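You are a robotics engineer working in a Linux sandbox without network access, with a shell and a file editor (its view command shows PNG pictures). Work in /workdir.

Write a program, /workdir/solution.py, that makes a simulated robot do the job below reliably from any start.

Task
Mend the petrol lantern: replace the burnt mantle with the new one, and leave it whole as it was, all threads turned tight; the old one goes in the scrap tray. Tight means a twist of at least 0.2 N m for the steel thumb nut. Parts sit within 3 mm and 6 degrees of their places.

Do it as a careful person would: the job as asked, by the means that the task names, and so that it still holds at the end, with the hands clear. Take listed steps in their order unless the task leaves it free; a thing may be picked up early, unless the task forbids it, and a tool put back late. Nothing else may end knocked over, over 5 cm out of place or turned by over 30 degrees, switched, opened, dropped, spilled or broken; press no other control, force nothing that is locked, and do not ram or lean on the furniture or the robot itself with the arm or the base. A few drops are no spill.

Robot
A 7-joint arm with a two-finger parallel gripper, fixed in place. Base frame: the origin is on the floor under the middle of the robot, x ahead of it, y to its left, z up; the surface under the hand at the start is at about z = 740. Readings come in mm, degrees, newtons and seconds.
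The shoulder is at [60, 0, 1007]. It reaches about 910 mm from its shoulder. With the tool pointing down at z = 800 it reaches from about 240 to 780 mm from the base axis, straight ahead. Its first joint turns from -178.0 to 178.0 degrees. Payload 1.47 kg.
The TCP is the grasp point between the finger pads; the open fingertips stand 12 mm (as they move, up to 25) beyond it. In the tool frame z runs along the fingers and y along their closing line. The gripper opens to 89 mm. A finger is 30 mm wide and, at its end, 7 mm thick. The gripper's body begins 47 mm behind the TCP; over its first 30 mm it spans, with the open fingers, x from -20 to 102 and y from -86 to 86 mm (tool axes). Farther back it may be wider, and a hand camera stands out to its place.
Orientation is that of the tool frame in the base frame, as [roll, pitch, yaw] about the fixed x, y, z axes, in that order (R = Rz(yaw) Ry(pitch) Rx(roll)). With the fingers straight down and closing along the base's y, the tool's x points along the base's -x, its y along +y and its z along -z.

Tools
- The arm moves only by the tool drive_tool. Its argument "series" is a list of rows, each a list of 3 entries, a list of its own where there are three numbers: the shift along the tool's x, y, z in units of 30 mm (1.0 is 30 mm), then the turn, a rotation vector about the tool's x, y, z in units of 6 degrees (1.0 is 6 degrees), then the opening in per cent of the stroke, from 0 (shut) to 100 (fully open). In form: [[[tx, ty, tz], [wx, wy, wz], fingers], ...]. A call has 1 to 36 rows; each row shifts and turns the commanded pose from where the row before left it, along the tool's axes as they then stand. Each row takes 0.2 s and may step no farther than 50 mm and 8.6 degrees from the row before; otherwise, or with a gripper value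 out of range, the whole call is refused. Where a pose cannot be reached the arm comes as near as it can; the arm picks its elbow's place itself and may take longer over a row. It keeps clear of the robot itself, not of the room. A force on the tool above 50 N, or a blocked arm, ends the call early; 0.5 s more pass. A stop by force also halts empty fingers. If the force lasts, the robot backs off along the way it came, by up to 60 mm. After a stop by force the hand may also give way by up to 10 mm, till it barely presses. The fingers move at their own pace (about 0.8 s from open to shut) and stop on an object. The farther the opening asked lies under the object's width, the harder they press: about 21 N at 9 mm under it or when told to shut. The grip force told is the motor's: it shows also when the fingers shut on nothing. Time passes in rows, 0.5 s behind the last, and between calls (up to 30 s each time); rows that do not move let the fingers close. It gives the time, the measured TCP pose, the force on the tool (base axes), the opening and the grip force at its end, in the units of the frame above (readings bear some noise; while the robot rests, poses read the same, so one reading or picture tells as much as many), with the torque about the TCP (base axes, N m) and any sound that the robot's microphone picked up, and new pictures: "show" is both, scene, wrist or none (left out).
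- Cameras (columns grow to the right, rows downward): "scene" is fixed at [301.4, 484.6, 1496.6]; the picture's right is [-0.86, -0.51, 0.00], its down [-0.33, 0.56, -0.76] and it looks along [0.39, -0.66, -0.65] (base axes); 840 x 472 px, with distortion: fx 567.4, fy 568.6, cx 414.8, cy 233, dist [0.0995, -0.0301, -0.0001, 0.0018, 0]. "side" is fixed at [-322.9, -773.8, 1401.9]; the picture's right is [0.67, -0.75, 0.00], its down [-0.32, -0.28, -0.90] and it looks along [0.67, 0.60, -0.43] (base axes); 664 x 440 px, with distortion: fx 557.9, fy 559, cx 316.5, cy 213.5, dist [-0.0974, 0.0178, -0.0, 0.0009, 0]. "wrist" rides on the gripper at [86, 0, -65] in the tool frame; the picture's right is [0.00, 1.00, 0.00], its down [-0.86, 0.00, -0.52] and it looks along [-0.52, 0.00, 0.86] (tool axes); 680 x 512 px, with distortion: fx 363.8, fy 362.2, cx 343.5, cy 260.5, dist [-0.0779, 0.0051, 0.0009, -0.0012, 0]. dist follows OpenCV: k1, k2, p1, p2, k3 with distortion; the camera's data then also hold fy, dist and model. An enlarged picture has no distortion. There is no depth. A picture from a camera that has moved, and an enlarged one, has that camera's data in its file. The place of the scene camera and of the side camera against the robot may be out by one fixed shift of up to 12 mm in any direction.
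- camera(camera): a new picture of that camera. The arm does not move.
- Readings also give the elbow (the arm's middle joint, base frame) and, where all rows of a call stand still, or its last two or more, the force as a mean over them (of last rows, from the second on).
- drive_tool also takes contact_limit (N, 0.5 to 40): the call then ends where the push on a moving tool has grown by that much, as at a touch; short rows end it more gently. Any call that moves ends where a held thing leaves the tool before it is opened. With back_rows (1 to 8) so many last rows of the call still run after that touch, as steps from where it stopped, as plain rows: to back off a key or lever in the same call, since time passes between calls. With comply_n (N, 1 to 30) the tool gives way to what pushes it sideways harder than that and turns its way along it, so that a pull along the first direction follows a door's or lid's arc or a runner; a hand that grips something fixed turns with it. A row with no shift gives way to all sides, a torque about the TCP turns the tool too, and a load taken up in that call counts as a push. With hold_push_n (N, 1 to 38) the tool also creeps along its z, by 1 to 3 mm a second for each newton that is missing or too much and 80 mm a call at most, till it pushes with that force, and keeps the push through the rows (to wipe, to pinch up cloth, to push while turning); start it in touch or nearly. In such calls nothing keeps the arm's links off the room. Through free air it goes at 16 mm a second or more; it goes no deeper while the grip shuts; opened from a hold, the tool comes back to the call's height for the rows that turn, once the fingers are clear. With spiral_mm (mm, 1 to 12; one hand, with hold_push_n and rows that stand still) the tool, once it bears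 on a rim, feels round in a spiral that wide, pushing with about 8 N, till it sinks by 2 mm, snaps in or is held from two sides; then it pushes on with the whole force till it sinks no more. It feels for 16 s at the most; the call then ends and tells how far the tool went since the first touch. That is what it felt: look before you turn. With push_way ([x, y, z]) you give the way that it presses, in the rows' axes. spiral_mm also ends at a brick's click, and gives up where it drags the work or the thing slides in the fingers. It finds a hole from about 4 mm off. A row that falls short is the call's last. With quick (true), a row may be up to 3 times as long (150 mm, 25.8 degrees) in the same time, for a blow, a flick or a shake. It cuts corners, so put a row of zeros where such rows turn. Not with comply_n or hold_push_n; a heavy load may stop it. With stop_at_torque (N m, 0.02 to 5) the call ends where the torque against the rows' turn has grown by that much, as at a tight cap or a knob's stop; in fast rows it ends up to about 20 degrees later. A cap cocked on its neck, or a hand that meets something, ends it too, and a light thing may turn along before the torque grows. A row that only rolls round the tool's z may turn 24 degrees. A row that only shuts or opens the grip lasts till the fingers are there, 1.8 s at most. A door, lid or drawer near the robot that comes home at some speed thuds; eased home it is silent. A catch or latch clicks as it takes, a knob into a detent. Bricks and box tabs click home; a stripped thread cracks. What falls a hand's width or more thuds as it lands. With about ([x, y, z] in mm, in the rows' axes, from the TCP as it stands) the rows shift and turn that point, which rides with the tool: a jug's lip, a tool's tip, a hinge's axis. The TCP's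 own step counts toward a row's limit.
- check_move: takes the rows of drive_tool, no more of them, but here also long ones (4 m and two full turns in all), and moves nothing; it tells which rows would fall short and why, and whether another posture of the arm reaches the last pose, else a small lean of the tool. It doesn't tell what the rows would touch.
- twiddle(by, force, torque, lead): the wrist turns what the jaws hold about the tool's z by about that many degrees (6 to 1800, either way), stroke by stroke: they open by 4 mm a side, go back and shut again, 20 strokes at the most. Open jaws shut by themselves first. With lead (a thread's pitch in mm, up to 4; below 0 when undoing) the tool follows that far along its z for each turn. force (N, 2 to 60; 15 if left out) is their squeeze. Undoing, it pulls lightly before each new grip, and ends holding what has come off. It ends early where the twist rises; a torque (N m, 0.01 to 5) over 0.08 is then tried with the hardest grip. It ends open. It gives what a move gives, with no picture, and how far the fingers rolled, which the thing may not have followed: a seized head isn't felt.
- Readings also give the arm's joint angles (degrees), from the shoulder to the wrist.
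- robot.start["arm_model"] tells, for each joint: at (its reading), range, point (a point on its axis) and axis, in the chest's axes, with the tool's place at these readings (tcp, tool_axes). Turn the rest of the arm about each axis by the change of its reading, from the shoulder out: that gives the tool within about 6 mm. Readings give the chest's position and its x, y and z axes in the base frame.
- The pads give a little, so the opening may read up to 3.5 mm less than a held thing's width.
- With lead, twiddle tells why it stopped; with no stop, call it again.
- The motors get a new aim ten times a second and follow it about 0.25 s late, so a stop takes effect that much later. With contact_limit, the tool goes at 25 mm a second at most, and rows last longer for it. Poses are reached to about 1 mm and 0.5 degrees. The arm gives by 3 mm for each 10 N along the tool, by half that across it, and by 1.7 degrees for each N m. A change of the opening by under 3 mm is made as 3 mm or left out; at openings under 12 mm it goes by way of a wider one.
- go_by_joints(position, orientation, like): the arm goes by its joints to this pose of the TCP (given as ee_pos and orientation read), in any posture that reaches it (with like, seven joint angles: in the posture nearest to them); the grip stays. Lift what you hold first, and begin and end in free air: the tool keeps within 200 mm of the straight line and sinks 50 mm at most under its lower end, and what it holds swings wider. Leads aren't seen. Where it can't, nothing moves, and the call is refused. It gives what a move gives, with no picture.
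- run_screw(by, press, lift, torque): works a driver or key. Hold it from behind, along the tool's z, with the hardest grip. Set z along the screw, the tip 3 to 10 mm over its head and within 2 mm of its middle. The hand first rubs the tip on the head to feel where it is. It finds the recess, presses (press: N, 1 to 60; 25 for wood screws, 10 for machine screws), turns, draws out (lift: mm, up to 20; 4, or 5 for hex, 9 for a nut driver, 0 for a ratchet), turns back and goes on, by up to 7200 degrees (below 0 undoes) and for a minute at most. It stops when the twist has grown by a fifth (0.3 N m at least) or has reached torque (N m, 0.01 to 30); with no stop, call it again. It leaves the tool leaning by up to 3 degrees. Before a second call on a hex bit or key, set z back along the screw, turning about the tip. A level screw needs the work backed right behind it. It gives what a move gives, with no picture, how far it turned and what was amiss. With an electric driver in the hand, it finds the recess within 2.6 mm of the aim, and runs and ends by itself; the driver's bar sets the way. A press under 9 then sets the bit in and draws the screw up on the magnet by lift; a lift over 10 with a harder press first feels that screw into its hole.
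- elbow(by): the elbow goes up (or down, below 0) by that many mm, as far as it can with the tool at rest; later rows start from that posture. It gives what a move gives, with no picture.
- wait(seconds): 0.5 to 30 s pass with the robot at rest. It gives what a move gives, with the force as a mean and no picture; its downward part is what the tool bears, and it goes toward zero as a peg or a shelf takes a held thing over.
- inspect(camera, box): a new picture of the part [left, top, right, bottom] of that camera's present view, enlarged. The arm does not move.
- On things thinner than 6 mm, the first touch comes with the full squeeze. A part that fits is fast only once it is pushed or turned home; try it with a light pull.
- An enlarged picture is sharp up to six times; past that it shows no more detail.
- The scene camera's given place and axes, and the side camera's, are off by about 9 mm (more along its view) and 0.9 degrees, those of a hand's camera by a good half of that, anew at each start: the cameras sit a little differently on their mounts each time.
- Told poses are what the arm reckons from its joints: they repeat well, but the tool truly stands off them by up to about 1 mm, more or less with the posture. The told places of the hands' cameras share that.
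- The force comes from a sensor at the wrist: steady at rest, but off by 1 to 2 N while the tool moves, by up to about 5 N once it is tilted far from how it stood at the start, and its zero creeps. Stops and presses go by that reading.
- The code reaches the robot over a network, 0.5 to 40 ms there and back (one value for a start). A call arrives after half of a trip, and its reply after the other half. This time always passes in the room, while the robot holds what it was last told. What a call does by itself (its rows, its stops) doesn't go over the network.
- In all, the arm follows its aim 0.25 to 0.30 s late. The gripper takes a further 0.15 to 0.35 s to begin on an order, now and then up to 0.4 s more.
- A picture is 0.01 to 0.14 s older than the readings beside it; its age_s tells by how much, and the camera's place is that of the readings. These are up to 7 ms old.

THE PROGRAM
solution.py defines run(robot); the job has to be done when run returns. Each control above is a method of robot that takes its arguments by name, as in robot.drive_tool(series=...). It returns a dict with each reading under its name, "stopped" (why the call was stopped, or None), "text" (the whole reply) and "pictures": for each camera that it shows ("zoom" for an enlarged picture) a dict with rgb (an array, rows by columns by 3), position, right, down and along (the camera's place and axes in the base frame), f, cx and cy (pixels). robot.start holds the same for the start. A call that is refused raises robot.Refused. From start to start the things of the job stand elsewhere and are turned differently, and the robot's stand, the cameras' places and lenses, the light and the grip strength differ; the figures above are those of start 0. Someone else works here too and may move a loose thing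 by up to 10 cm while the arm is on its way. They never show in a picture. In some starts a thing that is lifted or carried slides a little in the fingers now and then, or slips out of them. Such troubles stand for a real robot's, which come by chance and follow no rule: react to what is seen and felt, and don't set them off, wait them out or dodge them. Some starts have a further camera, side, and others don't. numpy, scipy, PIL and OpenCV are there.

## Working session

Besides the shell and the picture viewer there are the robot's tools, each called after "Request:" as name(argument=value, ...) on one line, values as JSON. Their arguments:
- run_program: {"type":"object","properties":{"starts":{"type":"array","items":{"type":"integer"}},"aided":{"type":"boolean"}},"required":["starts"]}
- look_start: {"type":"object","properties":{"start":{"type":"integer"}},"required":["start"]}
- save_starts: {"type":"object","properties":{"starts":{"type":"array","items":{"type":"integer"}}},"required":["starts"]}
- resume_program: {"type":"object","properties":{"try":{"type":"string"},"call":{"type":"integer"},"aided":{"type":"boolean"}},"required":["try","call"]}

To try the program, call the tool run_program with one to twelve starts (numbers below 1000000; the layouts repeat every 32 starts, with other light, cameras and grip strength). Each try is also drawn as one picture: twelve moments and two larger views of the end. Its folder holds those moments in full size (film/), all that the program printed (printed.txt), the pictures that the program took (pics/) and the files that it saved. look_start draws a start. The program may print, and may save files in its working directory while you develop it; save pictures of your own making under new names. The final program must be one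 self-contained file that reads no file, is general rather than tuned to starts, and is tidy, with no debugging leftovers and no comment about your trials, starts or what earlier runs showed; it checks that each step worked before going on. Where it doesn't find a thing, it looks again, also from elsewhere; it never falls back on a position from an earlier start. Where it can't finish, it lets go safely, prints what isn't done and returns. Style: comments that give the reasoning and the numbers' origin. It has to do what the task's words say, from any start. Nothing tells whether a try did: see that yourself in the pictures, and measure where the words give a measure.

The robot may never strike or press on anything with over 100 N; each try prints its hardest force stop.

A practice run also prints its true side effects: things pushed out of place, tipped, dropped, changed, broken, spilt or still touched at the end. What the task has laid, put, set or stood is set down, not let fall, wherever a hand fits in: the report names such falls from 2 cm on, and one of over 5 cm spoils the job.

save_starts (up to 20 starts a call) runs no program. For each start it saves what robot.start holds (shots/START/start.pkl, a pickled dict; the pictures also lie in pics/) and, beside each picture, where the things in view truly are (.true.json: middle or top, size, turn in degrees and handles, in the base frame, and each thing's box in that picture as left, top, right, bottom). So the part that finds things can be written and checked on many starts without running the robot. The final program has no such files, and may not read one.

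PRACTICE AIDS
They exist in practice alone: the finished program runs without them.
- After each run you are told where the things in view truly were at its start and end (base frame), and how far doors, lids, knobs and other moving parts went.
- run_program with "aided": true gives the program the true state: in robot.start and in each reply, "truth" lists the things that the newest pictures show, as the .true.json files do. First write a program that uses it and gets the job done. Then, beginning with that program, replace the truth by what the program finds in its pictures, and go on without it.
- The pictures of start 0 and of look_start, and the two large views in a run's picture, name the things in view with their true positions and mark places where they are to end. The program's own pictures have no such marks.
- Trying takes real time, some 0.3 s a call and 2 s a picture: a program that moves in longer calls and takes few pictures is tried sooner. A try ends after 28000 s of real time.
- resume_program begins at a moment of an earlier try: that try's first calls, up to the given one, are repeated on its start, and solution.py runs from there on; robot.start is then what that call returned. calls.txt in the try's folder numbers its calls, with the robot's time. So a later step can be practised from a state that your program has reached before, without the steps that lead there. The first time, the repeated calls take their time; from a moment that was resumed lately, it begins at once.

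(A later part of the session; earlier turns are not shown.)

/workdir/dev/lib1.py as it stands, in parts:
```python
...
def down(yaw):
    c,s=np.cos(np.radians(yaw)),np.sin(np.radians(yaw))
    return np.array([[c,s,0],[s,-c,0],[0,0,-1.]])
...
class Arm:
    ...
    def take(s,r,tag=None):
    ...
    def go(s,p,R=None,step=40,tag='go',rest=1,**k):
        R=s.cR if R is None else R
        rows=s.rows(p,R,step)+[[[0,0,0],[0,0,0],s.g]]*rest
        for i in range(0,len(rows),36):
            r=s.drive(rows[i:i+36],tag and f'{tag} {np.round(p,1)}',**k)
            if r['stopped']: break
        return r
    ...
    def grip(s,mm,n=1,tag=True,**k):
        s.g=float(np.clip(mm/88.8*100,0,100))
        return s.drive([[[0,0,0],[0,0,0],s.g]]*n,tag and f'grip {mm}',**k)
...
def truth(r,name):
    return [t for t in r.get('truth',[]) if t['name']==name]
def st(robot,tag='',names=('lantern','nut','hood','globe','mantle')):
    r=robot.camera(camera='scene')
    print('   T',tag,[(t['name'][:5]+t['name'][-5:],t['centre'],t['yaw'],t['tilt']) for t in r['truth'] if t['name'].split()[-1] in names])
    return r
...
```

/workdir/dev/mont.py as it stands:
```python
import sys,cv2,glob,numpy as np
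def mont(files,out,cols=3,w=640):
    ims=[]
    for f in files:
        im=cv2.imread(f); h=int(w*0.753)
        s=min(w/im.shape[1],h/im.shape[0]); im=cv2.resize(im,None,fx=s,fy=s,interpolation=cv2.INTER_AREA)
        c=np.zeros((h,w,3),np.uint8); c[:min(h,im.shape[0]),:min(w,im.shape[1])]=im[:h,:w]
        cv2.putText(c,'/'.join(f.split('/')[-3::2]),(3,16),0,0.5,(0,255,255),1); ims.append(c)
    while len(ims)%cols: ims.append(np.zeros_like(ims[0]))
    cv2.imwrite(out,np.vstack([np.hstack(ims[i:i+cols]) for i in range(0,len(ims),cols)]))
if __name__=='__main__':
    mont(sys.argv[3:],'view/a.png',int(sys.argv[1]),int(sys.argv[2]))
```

```bash
cd /workdir; R=$(ls -d runs/* | tail -1); head -n -16 $R/printed.txt | cut -c1-230; python3 dev/mont.py 2 600 $R/pics/*zoom.png; tail -2 $R/calls.txt
```

```text
go [ 616.2 -164.1  895. ]    t392.9 p[616.6, -164.0, 905.6] o[-180.0, -0.1, -99.2] F[-0.2, 0.5, 0.9] M[-0.07, 0.02, 0.02] w25.2 g18.9 q7 75.9  stopped in row 18: the force on the tool changed by as much 
   T  [('red pntern', [616.0, -164.0, 843.0], -98.0, 0), ('new mantle', [616.0, -164.0, 882.0], -141.0, 0), ('burntantle', [561.0, 39.0, 767.0], -98.0, 0)]
grip 0                       t404.3 p[400.2, -159.5, 819.2] o[-179.8, -0.1, -98.1] F[-0.1, 0.1, 0.5] M[-0.02, -0.03, 0.02] w58.0 g20.5 q7 74.9  
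go [ 616.  -163.4  945. ]    t411.0 p[616.1, -163.5, 944.7] o[-179.8, -0.2, -98.1] F[-0.3, 0.4, -0.3] M[-0.07, -0.03, 0.02] w58.0 g21.1 q7 76.0  
go [ 616.  -163.4  915. ]    t415.3 p[616.6, -163.7, 924.2] o[-179.8, -0.2, -98.1] F[-0.4, 0.5, 0.8] M[-0.05, -0.05, 0.02] w58.0 g20.4 q7 75.6  stopped in row 19: the force on the tool changed by as much 
   T  [('glassglobe', [616.0, -163.0, 886.0], -98.0, 0)]
grip 0                       t426.4 p[450.0, -69.9, 791.3] o[-179.7, -0.2, -98.1] F[-0.3, 0.4, 0.8] M[-0.05, -0.04, 0.03] w41.6 g19.9 q7 85.9  
go [ 616.  -163.4 1005. ]    t431.7 p[615.7, -163.3, 1005.0] o[-179.8, -0.2, -98.1] F[-0.5, 0.2, -0.7] M[-0.02, -0.06, 0.02] w41.6 g20.9 q7 76.5  
   T  [('red pntern', [616.0, -164.0, 843.0], -98.0, 0), ('lante hood', [616.0, -163.0, 978.0], -98.0, 0)]
go [ 616.  -163.4  975. ]    t436.4 p[616.1, -163.7, 980.4] o[-179.8, -0.2, -98.1] F[-0.7, 0.3, 1.1] M[-0.04, -0.08, 0.02] w41.6 g20.5 q7 76.3  stopped in row 20: the force on the tool changed by as much 
   T  [('red pntern', [616.0, -164.0, 843.0], -98.0, 0), ('lante hood', [616.0, -163.0, 953.0], -98.0, 0)]
grip 0                       t447.0 p[480.1, -249.9, 774.2] o[-179.8, -0.1, -98.2] F[-0.2, 0.3, 0.6] M[-0.04, -0.03, 0.02] w24.0 g20.8 q7 56.5  
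roll -225                    t453.3 p[608.1, -215.8, 1019.1] o[179.9, -0.1, 126.5] F[-0.2, 0.2, 0.1] M[-0.03, -0.02, 0.02] w24.0 g21.4 q7 -146.3  
go [ 608.2 -215.9  986. ]    t454.8 p[608.0, -215.5, 985.2] o[179.9, 0.0, 126.5] F[-0.2, 0.0, 0.1] M[-0.01, -0.02, 0.02] w24.0 g20.9 q7 -146.1  
   T  [('red pntern', [616.0, -164.0, 843.0], -98.0, 0), ('steelb nut', [480.0, -189.0, 749.0], -114.0, 0), ('steelb nut', [608.0, -215.0, 954.0], 141.0, 0)]
go [ 608.2 -215.9  965. ]    t457.9 p[608.2, -216.2, 977.6] o[179.9, 0.0, 126.4] F[-0.2, 0.0, 1.2] M[-0.04, -0.01, 0.01] w24.0 g20.6 q7 -146.1  stopped in row 12: the force on the tool changed by as much 
   T  [('steelb nut', [480.0, -189.0, 749.0], -114.0, 0), ('steelb nut', [608.0, -216.0, 947.0], 142.0, 0)]
roll 300                     t461.8 p[608.0, -216.2, 977.1] o[180.0, 0.2, -173.2] F[0.2, 0.4, 1.0] M[0.0, 0.03, 0.02] w24.0 g20.8 q7 142.2  
   T  [('steelb nut', [480.0, -189.0, 749.0], -114.0, 0), ('steelb nut', [608.0, -216.0, 946.0], -158.0, 0)]
roll 300                     t471.9 p[608.4, -216.3, 975.9] o[-179.8, 0.1, -173.1] F[-0.1, 0.4, 0.6] M[-0.02, -0.02, 0.01] w24.0 g21.0 q7 141.9  
   T  [('steelb nut', [480.0, -189.0, 749.0], -114.0, 0), ('steelb nut', [608.0, -216.0, 945.0], -98.0, 0)]
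roll 300                     t481.6 p[608.1, -216.2, 974.6] o[-179.9, 0.0, -173.4] F[-2.4, 0.1, 0.8] M[-0.06, 0.05, 0.0] w24.0 g20.7 q7 142.8  
   T  [('steelb nut', [480.0, -189.0, 749.0], -114.0, 0), ('steelb nut', [608.0, -216.0, 944.0], -38.0, 0)]
roll 300                     t491.4 p[607.6, -216.1, 973.9] o[180.0, -0.1, -173.3] F[-2.7, -1.0, 1.8] M[-0.1, 0.07, 0.04] w24.0 g20.8 q7 142.1  
   T  [('steelb nut', [480.0, -189.0, 749.0], -114.0, 0), ('steelb nut', [608.0, -216.0, 944.0], 22.0, 0)]
roll 300                     t500.9 p[607.9, -216.2, 972.5] o[-180.0, 0.0, -173.7] F[-2.4, -0.3, 0.9] M[-0.08, 0.04, 0.04] w24.0 g20.8 q7 142.9  
   T  [('steelb nut', [480.0, -189.0, 749.0], -114.0, 0), ('steelb nut', [608.0, -216.0, 943.0], 82.0, 0)]
roll 300                     t511.4 p[608.2, -216.2, 971.5] o[-180.0, 0.1, -173.6] F[0.1, 0.4, 0.5] M[0.01, 0.04, 0.01] w24.0 g20.9 q7 142.3  
   T  [('steelb nut', [480.0, -189.0, 749.0], -114.0, 0), ('steelb nut', [608.0, -216.0, 942.0], 142.0, 0)]
roll 300                     t525.5 p[608.1, -216.3, 970.7] o[-179.9, 0.0, -173.4] F[0.0, 0.7, 0.8] M[-0.07, 0.01, 0.01] w24.0 g20.7 q7 142.6  
   T  [('steelb nut', [480.0, -189.0, 749.0], -114.0, 0), ('steelb nut', [608.0, -216.0, 941.0], -158.0, 0)]
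roll 300                     t534.2 p[608.0, -216.1, 970.2] o[179.8, 0.1, 61.9] F[0.4, -0.2, 1.3] M[-0.09, 0.0, -0.1] w24.0 g20.9 q7 -83.0  stopped in row 10: the torque grew by the amount asked; the 
   T  [('steelb nut', [480.0, -189.0, 749.0], -114.0, 0), ('steelb nut', [608.0, -216.0, 941.0], 137.0, 0)]
306 546.1 s drive_tool
307 547.3 s drive_tool
```

```bash
cd /workdir; cat > dev/e8.py <<'EOF'
def run(robot):
    a=Arm(robot)
    N=('nut','lantern')
    a.go([608.2,-215.9,968],down(20))
    for f,tq in((40,0.3),(60,0.35),(60,0.45),(60,0.6),(60,0.9)):
        r=a.take(robot.twiddle(by=60,force=f,torque=tq,lead=1),f'tw {f} {tq}'); print(r['text'].split('\n')[-3:]); st(robot,names=N)
        a.cp=a.p.copy(); a.cR=a.R.copy()
    r=a.take(robot.twiddle(by=-60,force=60,lead=-1),f'undo'); print(r['text'].split('\n')[-3:]); st(robot,names=N)
    r=a.take(robot.twiddle(by=200,force=15,torque=0.35,lead=1),f'redo'); print(r['text'].split('\n')[-3:]); st(robot,names=N)
EOF
cat dev/lib1.py dev/e8.py > solution.py
```

```text
(no output)
```

Request:
resume_program(try="010_start0", call=306, aided=true)

```text
start 0: the program ran to its end; ended at 571 s after 15 calls; force stops 0; side effects: lamp hood on the floor; picture: runs/011_start0/film.png
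truly, at the start (base frame, mm): red petrol lantern middle [616.0, -164.0, 843.0], turned -99.0 degrees; new mantle middle [424.0, -348.0, 763.0], turned -147.0 degrees; glass globe middle [616.0, -164.0, 886.0], turned -99.0 degrees; lantern hood middle [616.0, -164.0, 953.0], turned -99.0 degrees; steel thumb nut middle [624.0, -111.0, 941.0], turned -99.0 degrees; steel thumb nut middle [608.0, -216.0, 941.0], turned -99.0 degrees; burnt mantle middle [616.0, -164.0, 882.0], turned -99.0 degrees; lamp scrap top [560.0, 40.0, 744.0], turned -90.0 degrees
truly, at the end (base frame, mm): red petrol lantern middle [485.0, -253.0, 803.0], turned -122.0 degrees; new mantle middle [452.0, -231.0, 799.0], turned -105.0 degrees; glass globe middle [420.0, -219.0, 778.0], turned -113.0 degrees; lantern hood middle [-2.0, -349.0, 29.0], turned 124.0 degrees; steel thumb nut middle [457.0, -191.0, 749.0], turned -82.0 degrees; steel thumb nut middle [509.0, -267.0, 751.0], turned 37.0 degrees; burnt mantle middle [561.0, 39.0, 767.0], turned -98.0 degrees; lamp scrap top [560.0, 40.0, 744.0], turned -90.0 degrees; mantle block middle [513.0, -368.0, 756.0], turned -90.0 degrees; scrap tray middle [560.0, 40.0, 754.0], turned -90.0 degrees; lantern leaflet middle [892.0, -39.0, 873.0], turned -105.0 degrees
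stopped: the jaws are shut, and hold nothing']
   T  [('red pntern', [485.0, -253.0, 803.0], -122.0, 95), ('steelb nut', [457.0, -191.0, 749.0], -82.0, 0), ('steelb nut', [509.0, -267.0, 751.0], 37.0, 53)]
tw 60 0.45                   t562.8 p[608.5, -216.3, 861.4] o[179.9, 0.4, 124.3] F[-0.2, 0.4, 0.4] M[-0.07, -0.01, 0.02] w0.0 g17.0 q7 175.2 {'fingers rolled': 0.0, 'strokes': 0} the jaws are shut, and hold nothing
['fingers rolled: 0.0', 'strokes: 0', 'stopped: the jaws are shut, and hold nothing']
   T  [('red pntern', [485.0, -253.0, 803.0], -122.0, 95), ('steelb nut', [457.0, -191.0, 749.0], -82.0, 0), ('steelb nut', [509.0, -267.0, 751.0], 37.0, 53)]
tw 60 0.6                    t564.9 p[608.5, -216.3, 861.4] o[179.9, 0.4, 124.3] F[-0.2, 0.3, 0.5] M[-0.04, -0.03, 0.02] w0.0 g17.2 q7 175.2 {'fingers rolled': 0.0, 'strokes': 0} the jaws are shut, and hold nothing
['fingers rolled: 0.0', 'strokes: 0', 'stopped: the jaws are shut, and hold nothing']
   T  [('red pntern', [485.0, -253.0, 803.0], -122.0, 95), ('steelb nut', [457.0, -191.0, 749.0], -82.0, 0), ('steelb nut', [509.0, -267.0, 751.0], 37.0, 53)]
tw 60 0.9                    t567.0 p[608.5, -216.3, 861.4] o[179.9, 0.4, 124.3] F[0.0, 0.1, 0.6] M[-0.01, 0.01, 0.02] w0.0 g17.4 q7 175.2 {'fingers rolled': 0.0, 'strokes': 0} the jaws are shut, and hold nothing
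['fingers rolled: 0.0', 'strokes: 0', 'stopped: the jaws are shut, and hold nothing']
   T  [('red pntern', [485.0, -253.0, 803.0], -122.0, 95), ('steelb nut', [457.0, -191.0, 749.0], -82.0, 0), ('steelb nut', [509.0, -267.0, 751.0], 37.0, 53)]
undo                         t569.1 p[608.5, -216.3, 861.4] o[179.9, 0.4, 124.3] F[0.1, 0.1, 0.7] M[-0.02, 0.02, 0.02] w0.0 g16.7 q7 175.2 {'fingers rolled': 0.0, 'strokes': 0} the jaws are shut, and hold nothing
['fingers rolled: 0.0', 'strokes: 0', 'stopped: the jaws are shut, and hold nothing']
   T  [('red pntern', [485.0, -253.0, 803.0], -122.0, 95), ('steelb nut', [457.0, -191.0, 749.0], -82.0, 0), ('steelb nut', [509.0, -267.0, 751.0], 37.0, 53)]
redo                         t571.2 p[608.5, -216.3, 861.4] o[179.9, 0.4, 124.3] F[0.0, 0.3, 0.5] M[-0.05, 0.01, 0.02] w0.0 g17.6 q7 175.2 {'fingers rolled': 0.0, 'strokes': 0} the jaws are shut, and hold nothing
['fingers rolled: 0.0', 'strokes: 0', 'stopped: the jaws are shut, and hold nothing']
   T  [('red pntern', [485.0, -253.0, 803.0], -122.0, 95), ('steelb nut', [457.0, -191.0, 749.0], -82.0, 0), ('steelb nut', [509.0, -267.0, 751.0], 37.0, 53)]
```

```bash
cd /workdir; R=$(ls -d runs/* | tail -1); head -n 10 $R/printed.txt | cut -c1-330
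cat > dev/ortho.py <<'EOF'
import pickle,numpy as np,cv2
def proj(pic,P):
    d=P-pic['position']; z=d@pic['along']; x=d@pic['right']/z; y=d@pic['down']/z
    k=pic.get('dist',np.zeros(5)); r2=x*x+y*y; g=1+k[0]*r2+k[1]*r2*r2
    xd=x*g+2*k[2]*x*y+k[3]*(r2+2*x*x); yd=y*g+k[2]*(r2+2*y*y)+2*k[3]*x*y
    bad=(z<1)|(r2>2)
    return np.where(bad,-9,pic['cx']+pic['f']*xd),np.where(bad,-9,pic['cy']+pic.get('fy',pic['f'])*yd)
ims=[]
for s in range(32):
    d=pickle.load(open(f'shots/{s}/start.pkl','rb'))
    X,Y=np.meshgrid(np.arange(1100,-100,-3.),np.arange(500,-1100,-3.),indexing='ij')
    P=np.dstack([X,Y,0*X+740]); u,v=proj(d['pictures']['scene'],P)
    im=cv2.remap(d['pictures']['scene']['rgb'],u.astype('f4'),v.astype('f4'),cv2.INTER_LINEAR)[:,:,::-1].copy()
    for r in (350,550,750): cv2.circle(im,(int(500/3),int(1040/3)),int(r/3),(255,255,0),1)
    cv2.putText(im,str(s),(5,25),0,0.9,(0,255,255),2); ims.append(im)
sel=[0,1,6,8,10,14,15,18,22,24,25,27,29,30,3,13]
cv2.imwrite('view/a.png',cv2.resize(np.vstack([np.hstack([ims[j] for j in sel[i*4:i*4+4]]) for i in range(4)]),None,fx=.9,fy=.9,interpolation=cv2.INTER_AREA))
EOF
python3 dev/ortho.py
```

```text
go [ 608.2 -215.9  968. ]    t555.9 p[609.7, -215.3, 861.6] o[179.9, 0.4, 124.4] F[-0.1, 0.3, 0.6] M[-0.05, 0.0, 0.02] w36.0 g0.0 q7 175.3 {'out of reach, approached as far as the arm can': 'row 4 (row 4: joint 7 at its end (1 is at the shoulder); short by 8.0 mm and 8.0 degrees)'} 
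tw 40 0.3                    t558.5 p[608.5, -216.3, 861.4] o[179.9, 0.4, 124.3] F[-0.2, 0.2, 0.6] M[-0.03, -0.02, 0.02] w0.0 g17.2 q7 175.2 {'fingers rolled': 0.0, 'strokes': 0} the jaws are shut, and hold nothing
['fingers rolled: 0.0', 'strokes: 0', 'stopped: the jaws are shut, and hold nothing']
   T  [('red pntern', [485.0, -253.0, 803.0], -122.0, 95), ('steelb nut', [457.0, -191.0, 749.0], -82.0, 0), ('steelb nut', [509.0, -267.0, 751.0], 37.0, 53)]
tw 60 0.35                   t560.7 p[608.5, -216.3, 861.4] o[179.9, 0.4, 124.3] F[0.5, 0.1, 0.6] M[-0.01, 0.08, 0.02] w0.0 g17.2 q7 175.2 {'fingers rolled': 0.0, 'strokes': 0} the jaws are shut, and hold nothing
['fingers rolled: 0.0', 'strokes: 0', 'stopped: the jaws are shut, and hold nothing']
   T  [('red pntern', [485.0, -253.0, 803.0], -122.0, 95), ('steelb nut', [457.0, -191.0, 749.0], -82.0, 0), ('steelb nut', [509.0, -267.0, 751.0], 37.0, 53)]
tw 60 0.45                   t562.8 p[608.5, -216.3, 861.4] o[179.9, 0.4, 124.3] F[-0.2, 0.4, 0.4] M[-0.07, -0.01, 0.02] w0.0 g17.0 q7 175.2 {'fingers rolled': 0.0, 'strokes': 0} the jaws are shut, and hold nothing
['fingers rolled: 0.0', 'strokes: 0', 'stopped: the jaws are shut, and hold nothing']
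   T  [('red pntern', [485.0, -253.0, 803.0], -122.0, 95), ('steelb nut', [457.0, -191.0, 749.0], -82.0, 0), ('steelb nut', [509.0, -267.0, 751.0], 37.0, 53)]
```

View /workdir/view/a.png

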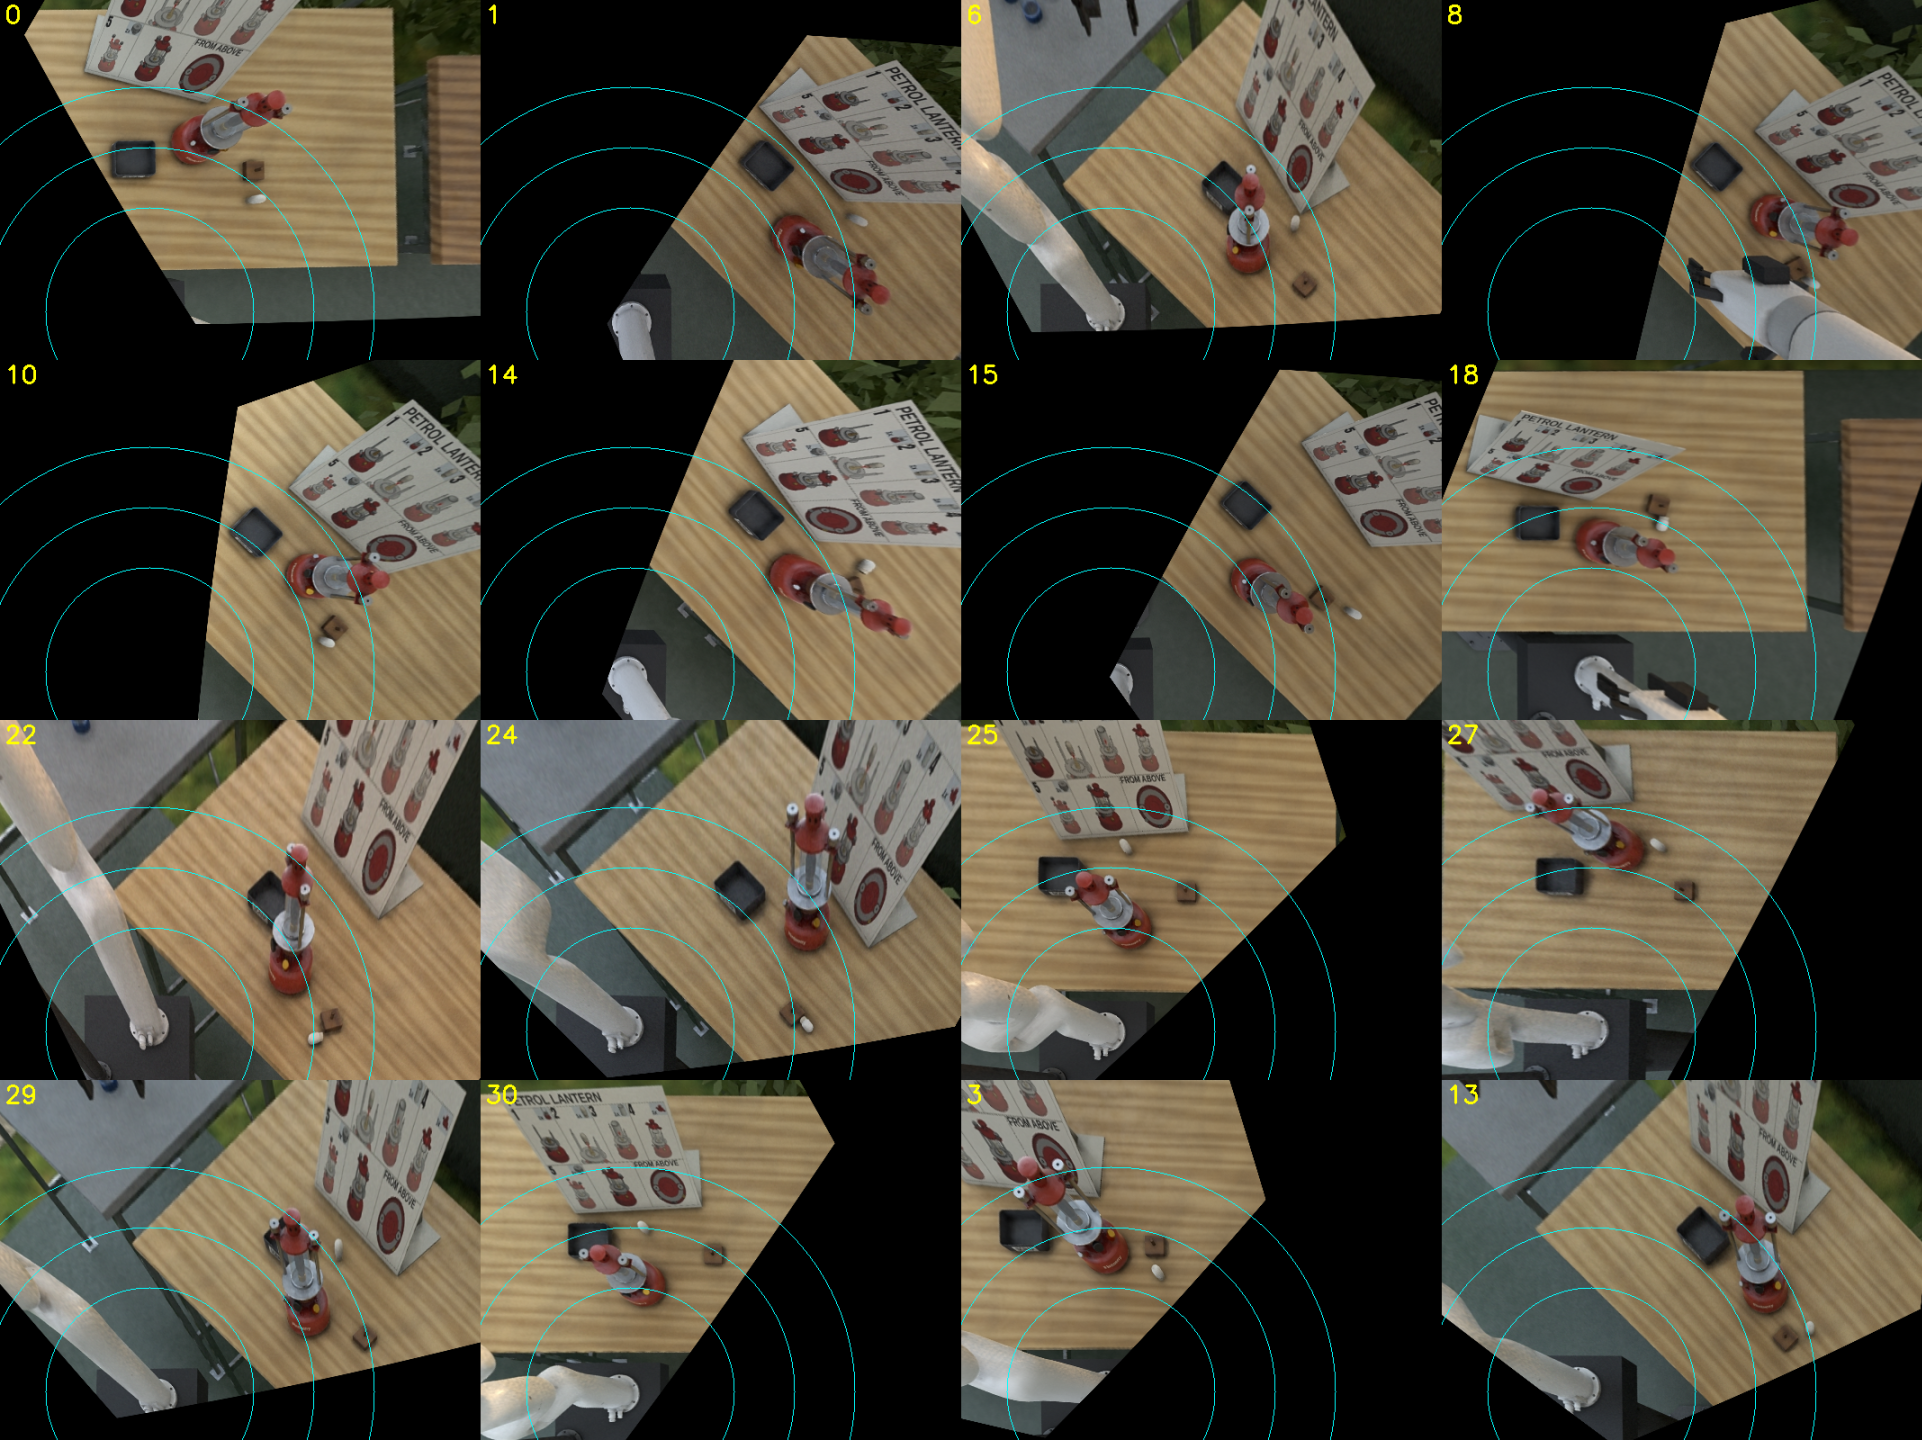

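```bash
cd /workdir; R=runs/011_start0; tail -19 $R/calls.txt | head -8; tail -5 runs/010_start0/calls.txt; ls $R/pics | head -8; tail -3 runs/010_start0/printed.txt | cut -c1-200; cat $R/pics/$(ls $R/pics | grep wrist.json | head -1); ls $R/film
```

```text
303 552.2 s drive_tool
304 552.9 s drive_tool
305 553.0 s camera
306 554.4 s drive_tool
307 555.9 s drive_tool
308 558.5 s twiddle
309 558.6 s camera
310 560.7 s twiddle
303 544.2 s drive_tool
304 544.9 s drive_tool
305 545.0 s camera
306 546.1 s drive_tool
307 547.3 s drive_tool
352_scene.json
352_scene.png
354_scene.json
354_scene.png
356_scene.json
356_scene.png
358_scene.json
358_scene.png
roll 3                       t544.9 p[608.3, -216.2, 970.4] o[179.8, 0.1, 20.5] F[0.2, 0.3, 0.6] M[-0.01, -0.04, 0.16] w24.8 g20.6 q7 -43.1  
   T  [('red pntern', [616.0, -164.0, 843.0], -98.0, 0), ('steelb nut', [480.0, -189.0, 749.0], -114.0, 0), ('steelb nut', [608.0, -216.0, 941.0], 135.0, 0)]
grip 36                      t546.1 p[608.3, -216.2, 970.3] o[179.8, 0.1, 20.0] F[-0.2, 0.3, 0.6] M[-0.04, -0.02, 0.02] w36.0 g0.0 q7 -42.5  
00_385s.png
01_406s.png
02_452s.png
03_477s.png
04_503s.png
05_532s.png
06_561s.png
07_563s.png
08_565s.png
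09_567s.png
10_571s.png
11_571s.pngcat: runs/011_start0/pics/: Is a directory
```

View /workdir/runs/011_start0/film.png

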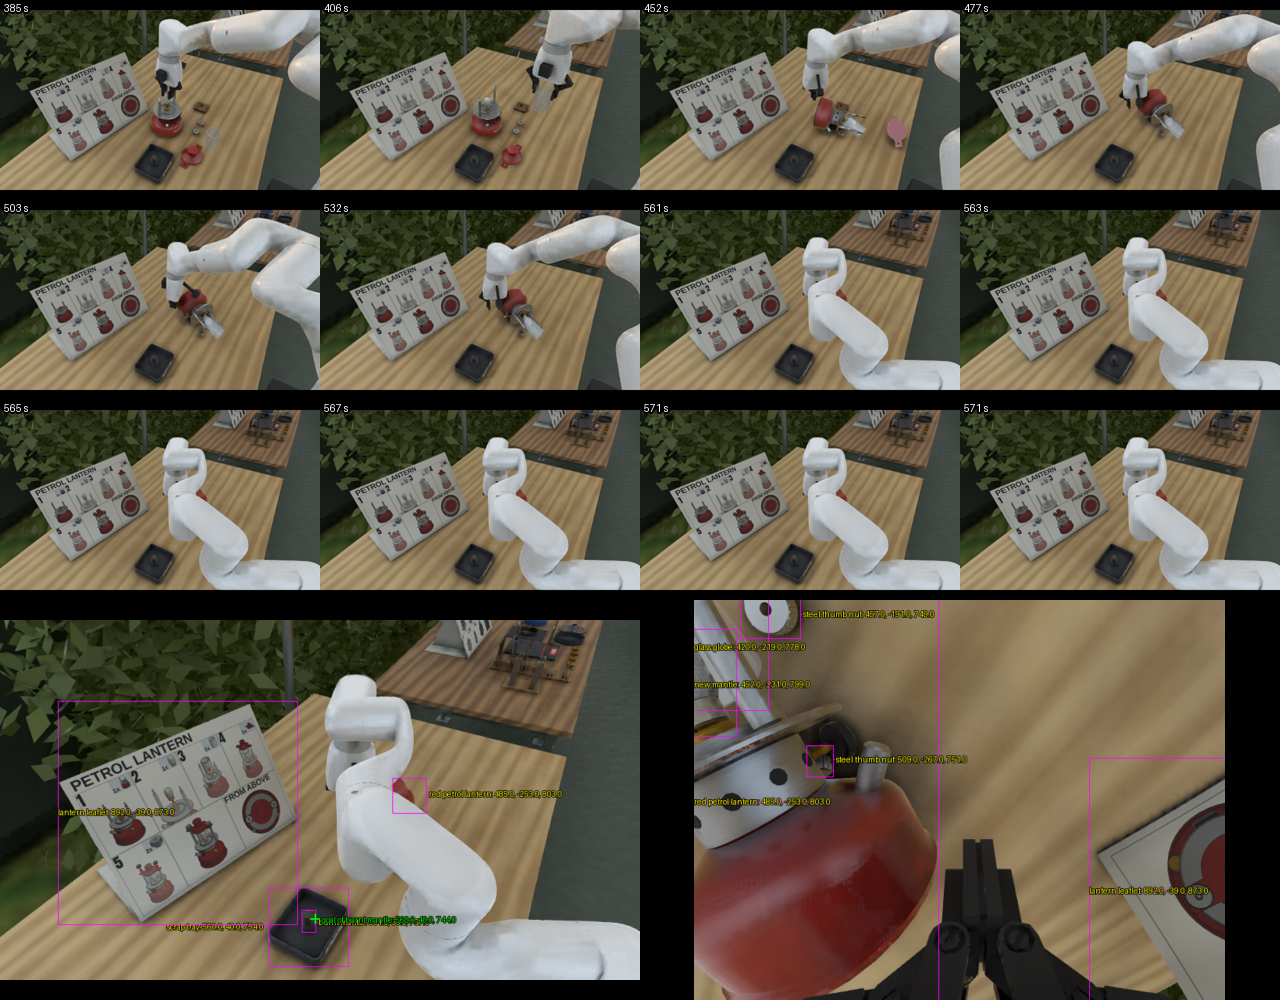

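```bash
cd /workdir; df -h /workdir | tail -1; du -sh runs; cat > dev/e8.py <<'EOF'
def run(robot):
    a=Arm(robot)
    N=('nut','lantern')
    n=np.array(truth(robot.start,'steel thumb nut')[0]['centre']); az=np.degrees(np.arctan2(n[1],n[0]-60))
    a.go([n[0],n[1],1100],down(az-90),tag=None); a.grip(36,tag=None); a.take(robot.elbow(by=200),'elbow'); print(a.q)
    a.go([n[0],n[1],1000],down(az),tag=None)
    a.go([n[0],n[1],967.5],step=10,contact_limit=5)
    def tw(**k):
        r=a.take(robot.twiddle(**k),'tw '+str(list(k.values()))); print(r['stopped']); st(robot,names=N)
    st(robot,names=N)
    tw(by=-60,force=50,lead=-1)
    tw(by=120,force=30,torque=0.3,lead=1)
    tw(by=60,force=60,torque=0.45,lead=1)
    tw(by=60,force=60,torque=0.7,lead=1)
    tw(by=-60,force=60,lead=-1)
    tw(by=120,force=60,torque=0.35)
EOF
cat dev/lib1.py dev/e8.py > solution.py
```

```text
/dev/vda        252G  1.7G   80G   2% /
102M	runs
```

Request:
run_program(starts=[0,5,9], aided=true)

```text
start 0: the program ran to its end; ended at 141 s after 18 calls; force stops 0; side effects: lamp nut0 is still touched; picture: runs/012_start0/film.png
truly, at the start (base frame, mm): red petrol lantern middle [616.0, -164.0, 843.0], turned -99.0 degrees; new mantle middle [424.0, -348.0, 763.0], turned -147.0 degrees; glass globe middle [616.0, -164.0, 886.0], turned -99.0 degrees; lantern hood middle [616.0, -164.0, 953.0], turned -99.0 degrees; steel thumb nut middle [624.0, -111.0, 941.0], turned -99.0 degrees; steel thumb nut middle [608.0, -216.0, 941.0], turned -99.0 degrees; burnt mantle middle [616.0, -164.0, 882.0], turned -99.0 degrees; lamp scrap top [560.0, 40.0, 744.0], turned -90.0 degrees
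truly, at the end (base frame, mm): red petrol lantern middle [614.0, -157.0, 843.0], turned -100.0 degrees; new mantle middle [424.0, -348.0, 763.0], turned -147.0 degrees; glass globe middle [614.0, -158.0, 886.0], turned -100.0 degrees; lantern hood middle [614.0, -157.0, 953.0], turned -100.0 degrees; steel thumb nut middle [623.0, -105.0, 941.0], turned -98.0 degrees; steel thumb nut middle [606.0, -209.0, 941.0], turned -100.0 degrees; burnt mantle middle [614.0, -158.0, 882.0], turned -100.0 degrees; lamp scrap top [560.0, 40.0, 744.0], turned -90.0 degrees; scrap tray middle [560.0, 40.0, 754.0], turned -90.0 degrees; lantern leaflet middle [892.0, -39.0, 873.0], turned -105.0 degrees; mantle block middle [520.0, -360.0, 756.0], turned -90.0 degrees
.7 88.8]
go [ 624.  -111.   967.5]    t10.6 p[623.9, -111.0, 968.1] o[179.9, 0.3, -11.3] F[0.0, 0.2, -0.1] M[-0.01, -0.01, 0.01] w36.4 g0.0 q7 1.4  
   T  [('red pntern', [616.0, -164.0, 843.0], -99.0, 0), ('steelb nut', [624.0, -111.0, 941.0], -99.0, 0), ('steelb nut', [608.0, -216.0, 941.0], -99.0, 0)]
tw [-60, 50, -1]             t65.9 p[625.0, -107.3, 971.4] o[179.9, -0.4, 64.3] F[2.9, -1.2, 0.1] M[0.04, -0.05, -0.02] w24.4 g20.8 q7 -72.3 {'fingers rolled': -48.0, 'strokes': 3} the arm has no room for the strokes
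the arm has no room for the strokes
   T  [('red pntern', [617.0, -161.0, 843.0], -97.0, 0), ('steelb nut', [624.0, -109.0, 941.0], -69.0, 0), ('steelb nut', [610.0, -214.0, 941.0], -97.0, 0)]
tw [120, 30, 0.3, 1]         t74.4 p[624.4, -109.8, 971.6] o[-179.8, 0.3, -55.9] F[-0.3, 0.1, 0.1] M[-0.01, -0.05, 0.01] w36.8 g0.1 q7 43.8 {'fingers rolled': 120.0, 'strokes': 2} 
None
   T  [('red pntern', [617.0, -161.0, 843.0], -97.0, 0), ('steelb nut', [624.0, -109.0, 941.0], -96.0, 0), ('steelb nut', [611.0, -214.0, 941.0], -97.0, 0)]
tw [60, 60, 0.45, 1]         t81.8 p[624.0, -109.4, 971.7] o[-179.9, 0.4, -115.9] F[-0.1, -0.1, 0.1] M[0.01, -0.01, 0.0] w37.6 g0.0 q7 102.0 {'fingers rolled': 60.0, 'strokes': 1} 
None
   T  [('red pntern', [617.0, -161.0, 843.0], -97.0, 0), ('steelb nut', [624.0, -109.0, 941.0], -97.0, 0), ('steelb nut', [610.0, -214.0, 941.0], -97.0, 0)]
tw [60, 60, 0.7, 1]          t88.3 p[623.5, -107.7, 971.2] o[179.3, 0.0, -175.7] F[-0.8, 2.6, -0.1] M[0.01, -0.06, -0.02] w36.8 g0.0 q7 159.7 {'fingers rolled': 60.0, 'strokes': 1} 
None
   T  [('red pntern', [617.0, -161.0, 843.0], -97.0, 0), ('steelb nut', [624.0, -109.0, 941.0], -97.0, 0), ('steelb nut', [610.0, -214.0, 941.0], -97.0, 0)]
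tw [-60, 60, -1]             t103.2 p[623.2, -109.7, 971.7] o[180.0, 0.3, -116.7] F[0.0, 0.0, 0.1] M[-0.01, 0.01, 0.01] w37.6 g0.0 q7 102.6 {'fingers rolled': -60.0, 'strokes': 2} 
None
   T  [('red pntern', [617.0, -161.0, 843.0], -98.0, 0), ('steelb nut', [624.0, -109.0, 941.0], -42.0, 0), ('steelb nut', [611.0, -214.0, 941.0], -97.0, 0)]
tw [120, 60, 0.35]           t140.6 p[621.0, -103.1, 969.2] o[179.4, -0.2, 134.5] F[0.0, 0.1, -0.1] M[-0.03, 0.03, 0.0] w24.8 g21.2 q7 175.1 {'fingers rolled': 63.0, 'strokes': 4} the arm has no room for the strokes
the arm has no room for the strokes
   T  [('red pntern', [614.0, -157.0, 843.0], -100.0, 0), ('steelb nut', [623.0, -105.0, 941.0], -98.0, 0), ('steelb nut', [606.0, -209.0, 941.0], -100.0, 0)]

start 5: the program ran to its end; ended at 84 s after 18 calls; force stops 0; side effects: lamp hood is still touched; picture: runs/012_start5/film.png
truly, at the start (base frame, mm): red petrol lantern middle [666.0, -173.0, 843.0], turned -93.0 degrees; new mantle middle [510.0, -287.0, 763.0], turned 160.0 degrees; glass globe middle [666.0, -173.0, 886.0], turned -93.0 degrees; lantern hood middle [666.0, -173.0, 953.0], turned -93.0 degrees; steel thumb nut middle [668.0, -121.0, 941.0], turned -93.0 degrees; steel thumb nut middle [663.0, -226.0, 941.0], turned -93.0 degrees; burnt mantle middle [666.0, -173.0, 882.0], turned -93.0 degrees; lamp scrap top [572.0, 53.0, 744.0], turned 110.0 degrees; mantle block middle [520.0, -210.0, 756.0], turned -90.0 degrees
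truly, at the end (base frame, mm): red petrol lantern middle [666.0, -173.0, 843.0], turned -93.0 degrees; new mantle middle [510.0, -287.0, 763.0], turned 160.0 degrees; glass globe middle [666.0, -174.0, 886.0], turned -93.0 degrees; lantern hood middle [666.0, -173.0, 953.0], turned -93.0 degrees; steel thumb nut middle [668.0, -120.0, 941.0], turned -99.0 degrees; steel thumb nut middle [663.0, -226.0, 941.0], turned -93.0 degrees; burnt mantle middle [666.0, -174.0, 882.0], turned -93.0 degrees; lamp scrap top [572.0, 53.0, 744.0], turned 110.0 degrees; mantle block middle [520.0, -210.0, 756.0], turned -90.0 degrees; scrap tray middle [572.0, 53.0, 754.0], turned 110.0 degrees; lantern leaflet middle [901.0, 101.0, 873.0], turned -86.0 degrees
[-0.12, -0.09, -0.01] w35.5 g0.0 q7 80.1 {'out of reach, approached as far as the arm can': 'row 1'} 
[-174.4  -43.1  136.4   39.2   28.9  104.7   80.1]
go [ 668.  -121.   967.5]    t10.8 p[667.7, -120.4, 967.6] o[-179.9, 0.1, -11.5] F[0.2, 0.2, 0.3] M[-0.01, 0.03, 0.0] w35.5 g0.0 q7 -14.6  
   T  [('red pntern', [666.0, -173.0, 843.0], -93.0, 0), ('steelb nut', [668.0, -121.0, 941.0], -93.0, 0), ('steelb nut', [663.0, -226.0, 941.0], -93.0, 0)]
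tw [-60, 50, -1]             t25.9 p[667.0, -121.2, 968.0] o[180.0, 0.0, 47.5] F[0.2, 0.3, 0.1] M[-0.05, 0.03, 0.0] w37.6 g0.0 q7 -79.6 {'fingers rolled': -60.0, 'strokes': 3} 
None
   T  [('red pntern', [666.0, -173.0, 843.0], -93.0, 0), ('steelb nut', [668.0, -121.0, 941.0], -28.0, 0), ('steelb nut', [663.0, -226.0, 941.0], -93.0, 0)]
tw [120, 30, 0.3, 1]         t34.6 p[667.9, -120.4, 968.0] o[179.9, 0.0, -72.5] F[0.1, 0.0, -0.2] M[0.0, 0.01, -0.01] w36.8 g0.0 q7 33.9 {'fingers rolled': 120.0, 'strokes': 2} 
None
   T  [('red pntern', [666.0, -173.0, 843.0], -93.0, 0), ('steelb nut', [668.0, -120.0, 941.0], -99.0, 0), ('steelb nut', [663.0, -226.0, 941.0], -93.0, 0)]
tw [60, 60, 0.45, 1]         t41.6 p[668.7, -119.9, 968.1] o[-179.9, 0.0, -132.2] F[0.0, 0.2, -0.1] M[-0.04, -0.01, -0.01] w37.9 g0.0 q7 92.7 {'fingers rolled': 60.0, 'strokes': 1} 
None
   T  [('red pntern', [665.0, -173.0, 843.0], -93.0, 0), ('steelb nut', [668.0, -120.0, 941.0], -100.0, 0), ('steelb nut', [663.0, -226.0, 941.0], -93.0, 0)]
tw [60, 60, 0.7, 1]          t49.0 p[668.3, -119.5, 967.6] o[-179.8, 0.1, 167.8] F[0.8, 2.4, -0.1] M[-0.01, -0.01, 0.01] w37.6 g0.1 q7 152.0 {'fingers rolled': 60.0, 'strokes': 1} 
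None
   T  [('red pntern', [665.0, -173.0, 843.0], -93.0, 0), ('steelb nut', [668.0, -121.0, 941.0], -100.0, 0), ('steelb nut', [663.0, -226.0, 941.0], -93.0, 0)]
tw [-60, 60, -1]             t63.5 p[667.6, -120.8, 967.6] o[-179.9, -0.2, -133.1] F[0.1, -0.1, -0.1] M[0.01, 0.02, 0.0] w37.6 g0.0 q7 94.4 {'fingers rolled': -60.0, 'strokes': 2} 
None
   T  [('red pntern', [666.0, -173.0, 843.0], -93.0, 0), ('steelb nut', [668.0, -120.0, 941.0], -59.0, 0), ('steelb nut', [663.0, -226.0, 941.0], -93.0, 0)]
tw [120, 60, 0.35]           t83.6 p[668.8, -120.5, 967.8] o[180.0, -0.3, 154.0] F[0.9, 1.9, 0.0] M[0.0, 0.02, 0.0] w37.2 g0.0 q7 165.7 {'fingers rolled': 120.0, 'strokes': 3} 
None
   T  [('red pntern', [666.0, -173.0, 843.0], -93.0, 0), ('steelb nut', [668.0, -120.0, 941.0], -99.0, 0), ('steelb nut', [663.0, -226.0, 941.0], -93.0, 0)]

start 9: the program ran to its end; ended at 25 s after 18 calls; force stops 0; side effects: none; picture: runs/012_start9/film.png
truly, at the start (base frame, mm): red petrol lantern middle [523.0, -454.0, 843.0], turned -156.0 degrees; new mantle middle [364.0, -479.0, 763.0], turned -56.0 degrees; glass globe middle [523.0, -454.0, 886.0], turned -156.0 degrees; lantern hood middle [523.0, -454.0, 953.0], turned -156.0 degrees; steel thumb nut middle [572.0, -432.0, 941.0], turned -156.0 degrees; steel thumb nut middle [475.0, -476.0, 941.0], turned -156.0 degrees; burnt mantle middle [523.0, -454.0, 882.0], turned -156.0 degrees; lamp scrap top [636.0, -297.0, 744.0], turned -135.0 degrees
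truly, at the end (base frame, mm): red petrol lantern middle [523.0, -454.0, 843.0], turned -156.0 degrees; new mantle middle [364.0, -479.0, 763.0], turned -56.0 degrees; glass globe middle [523.0, -454.0, 886.0], turned -156.0 degrees; lantern hood middle [523.0, -454.0, 953.0], turned -156.0 degrees; steel thumb nut middle [572.0, -432.0, 941.0], turned -156.0 degrees; steel thumb nut middle [475.0, -476.0, 941.0], turned -156.0 degrees; burnt mantle middle [523.0, -454.0, 882.0], turned -156.0 degrees; lamp scrap top [636.0, -297.0, 744.0], turned -135.0 degrees; scrap tray middle [636.0, -297.0, 754.0], turned -135.0 degrees; lantern leaflet middle [716.0, -645.0, 873.0], turned -120.0 degrees; mantle block middle [325.0, -552.0, 756.0], turned -135.0 degrees
elb nut', [475.0, -476.0, 941.0], -156.0, 0)]
tw [-60, 50, -1]             t14.3 p[547.8, -385.2, 979.1] o[179.9, -0.1, -45.9] F[0.3, -0.2, -0.1] M[0.02, 0.04, 0.01] w0.0 g19.2 q7 23.5 {'fingers rolled': 0.0, 'strokes': 0} the jaws are shut, and hold nothing
the jaws are shut, and hold nothing
   T  [('red pntern', [523.0, -454.0, 843.0], -156.0, 0), ('steelb nut', [572.0, -432.0, 941.0], -156.0, 0), ('steelb nut', [475.0, -476.0, 941.0], -156.0, 0)]
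tw [120, 30, 0.3, 1]         t16.5 p[547.8, -385.2, 979.1] o[179.9, -0.1, -45.9] F[0.4, -0.1, -0.1] M[0.01, 0.06, 0.01] w0.0 g19.0 q7 23.5 {'fingers rolled': 0.0, 'strokes': 0} the jaws are shut, and hold nothing
the jaws are shut, and hold nothing
   T  [('red pntern', [523.0, -454.0, 843.0], -156.0, 0), ('steelb nut', [572.0, -432.0, 941.0], -156.0, 0), ('steelb nut', [475.0, -476.0, 941.0], -156.0, 0)]
tw [60, 60, 0.45, 1]         t18.6 p[547.8, -385.2, 979.1] o[179.9, -0.1, -45.9] F[0.1, -0.1, -0.2] M[0.02, 0.02, 0.01] w0.0 g18.9 q7 23.5 {'fingers rolled': 0.0, 'strokes': 0} the jaws are shut, and hold nothing
the jaws are shut, and hold nothing
   T  [('red pntern', [523.0, -454.0, 843.0], -156.0, 0), ('steelb nut', [572.0, -432.0, 941.0], -156.0, 0), ('steelb nut', [475.0, -476.0, 941.0], -156.0, 0)]
tw [60, 60, 0.7, 1]          t20.7 p[547.8, -385.2, 979.1] o[179.9, -0.1, -45.9] F[0.2, -0.1, -0.1] M[0.01, 0.02, 0.01] w0.0 g19.2 q7 23.5 {'fingers rolled': 0.0, 'strokes': 0} the jaws are shut, and hold nothing
the jaws are shut, and hold nothing
   T  [('red pntern', [523.0, -454.0, 843.0], -156.0, 0), ('steelb nut', [572.0, -432.0, 941.0], -156.0, 0), ('steelb nut', [475.0, -476.0, 941.0], -156.0, 0)]
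tw [-60, 60, -1]             t22.9 p[547.8, -385.2, 979.1] o[179.9, -0.1, -45.9] F[0.2, -0.2, -0.1] M[0.03, 0.04, 0.01] w0.0 g19.2 q7 23.5 {'fingers rolled': 0.0, 'strokes': 0} the jaws are shut, and hold nothing
the jaws are shut, and hold nothing
   T  [('red pntern', [523.0, -454.0, 843.0], -156.0, 0), ('steelb nut', [572.0, -432.0, 941.0], -156.0, 0), ('steelb nut', [475.0, -476.0, 941.0], -156.0, 0)]
tw [120, 60, 0.35]           t25.0 p[547.8, -385.2, 979.1] o[179.9, -0.1, -45.9] F[0.2, -0.1, -0.1] M[0.01, 0.03, 0.01] w0.0 g19.4 q7 23.5 {'fingers rolled': 0.0, 'strokes': 0} the jaws are shut, and hold nothing
the jaws are shut, and hold nothing
   T  [('red pntern', [523.0, -454.0, 843.0], -156.0, 0), ('steelb nut', [572.0, -432.0, 941.0], -156.0, 0), ('steelb nut', [475.0, -476.0, 941.0], -156.0, 0)]
```

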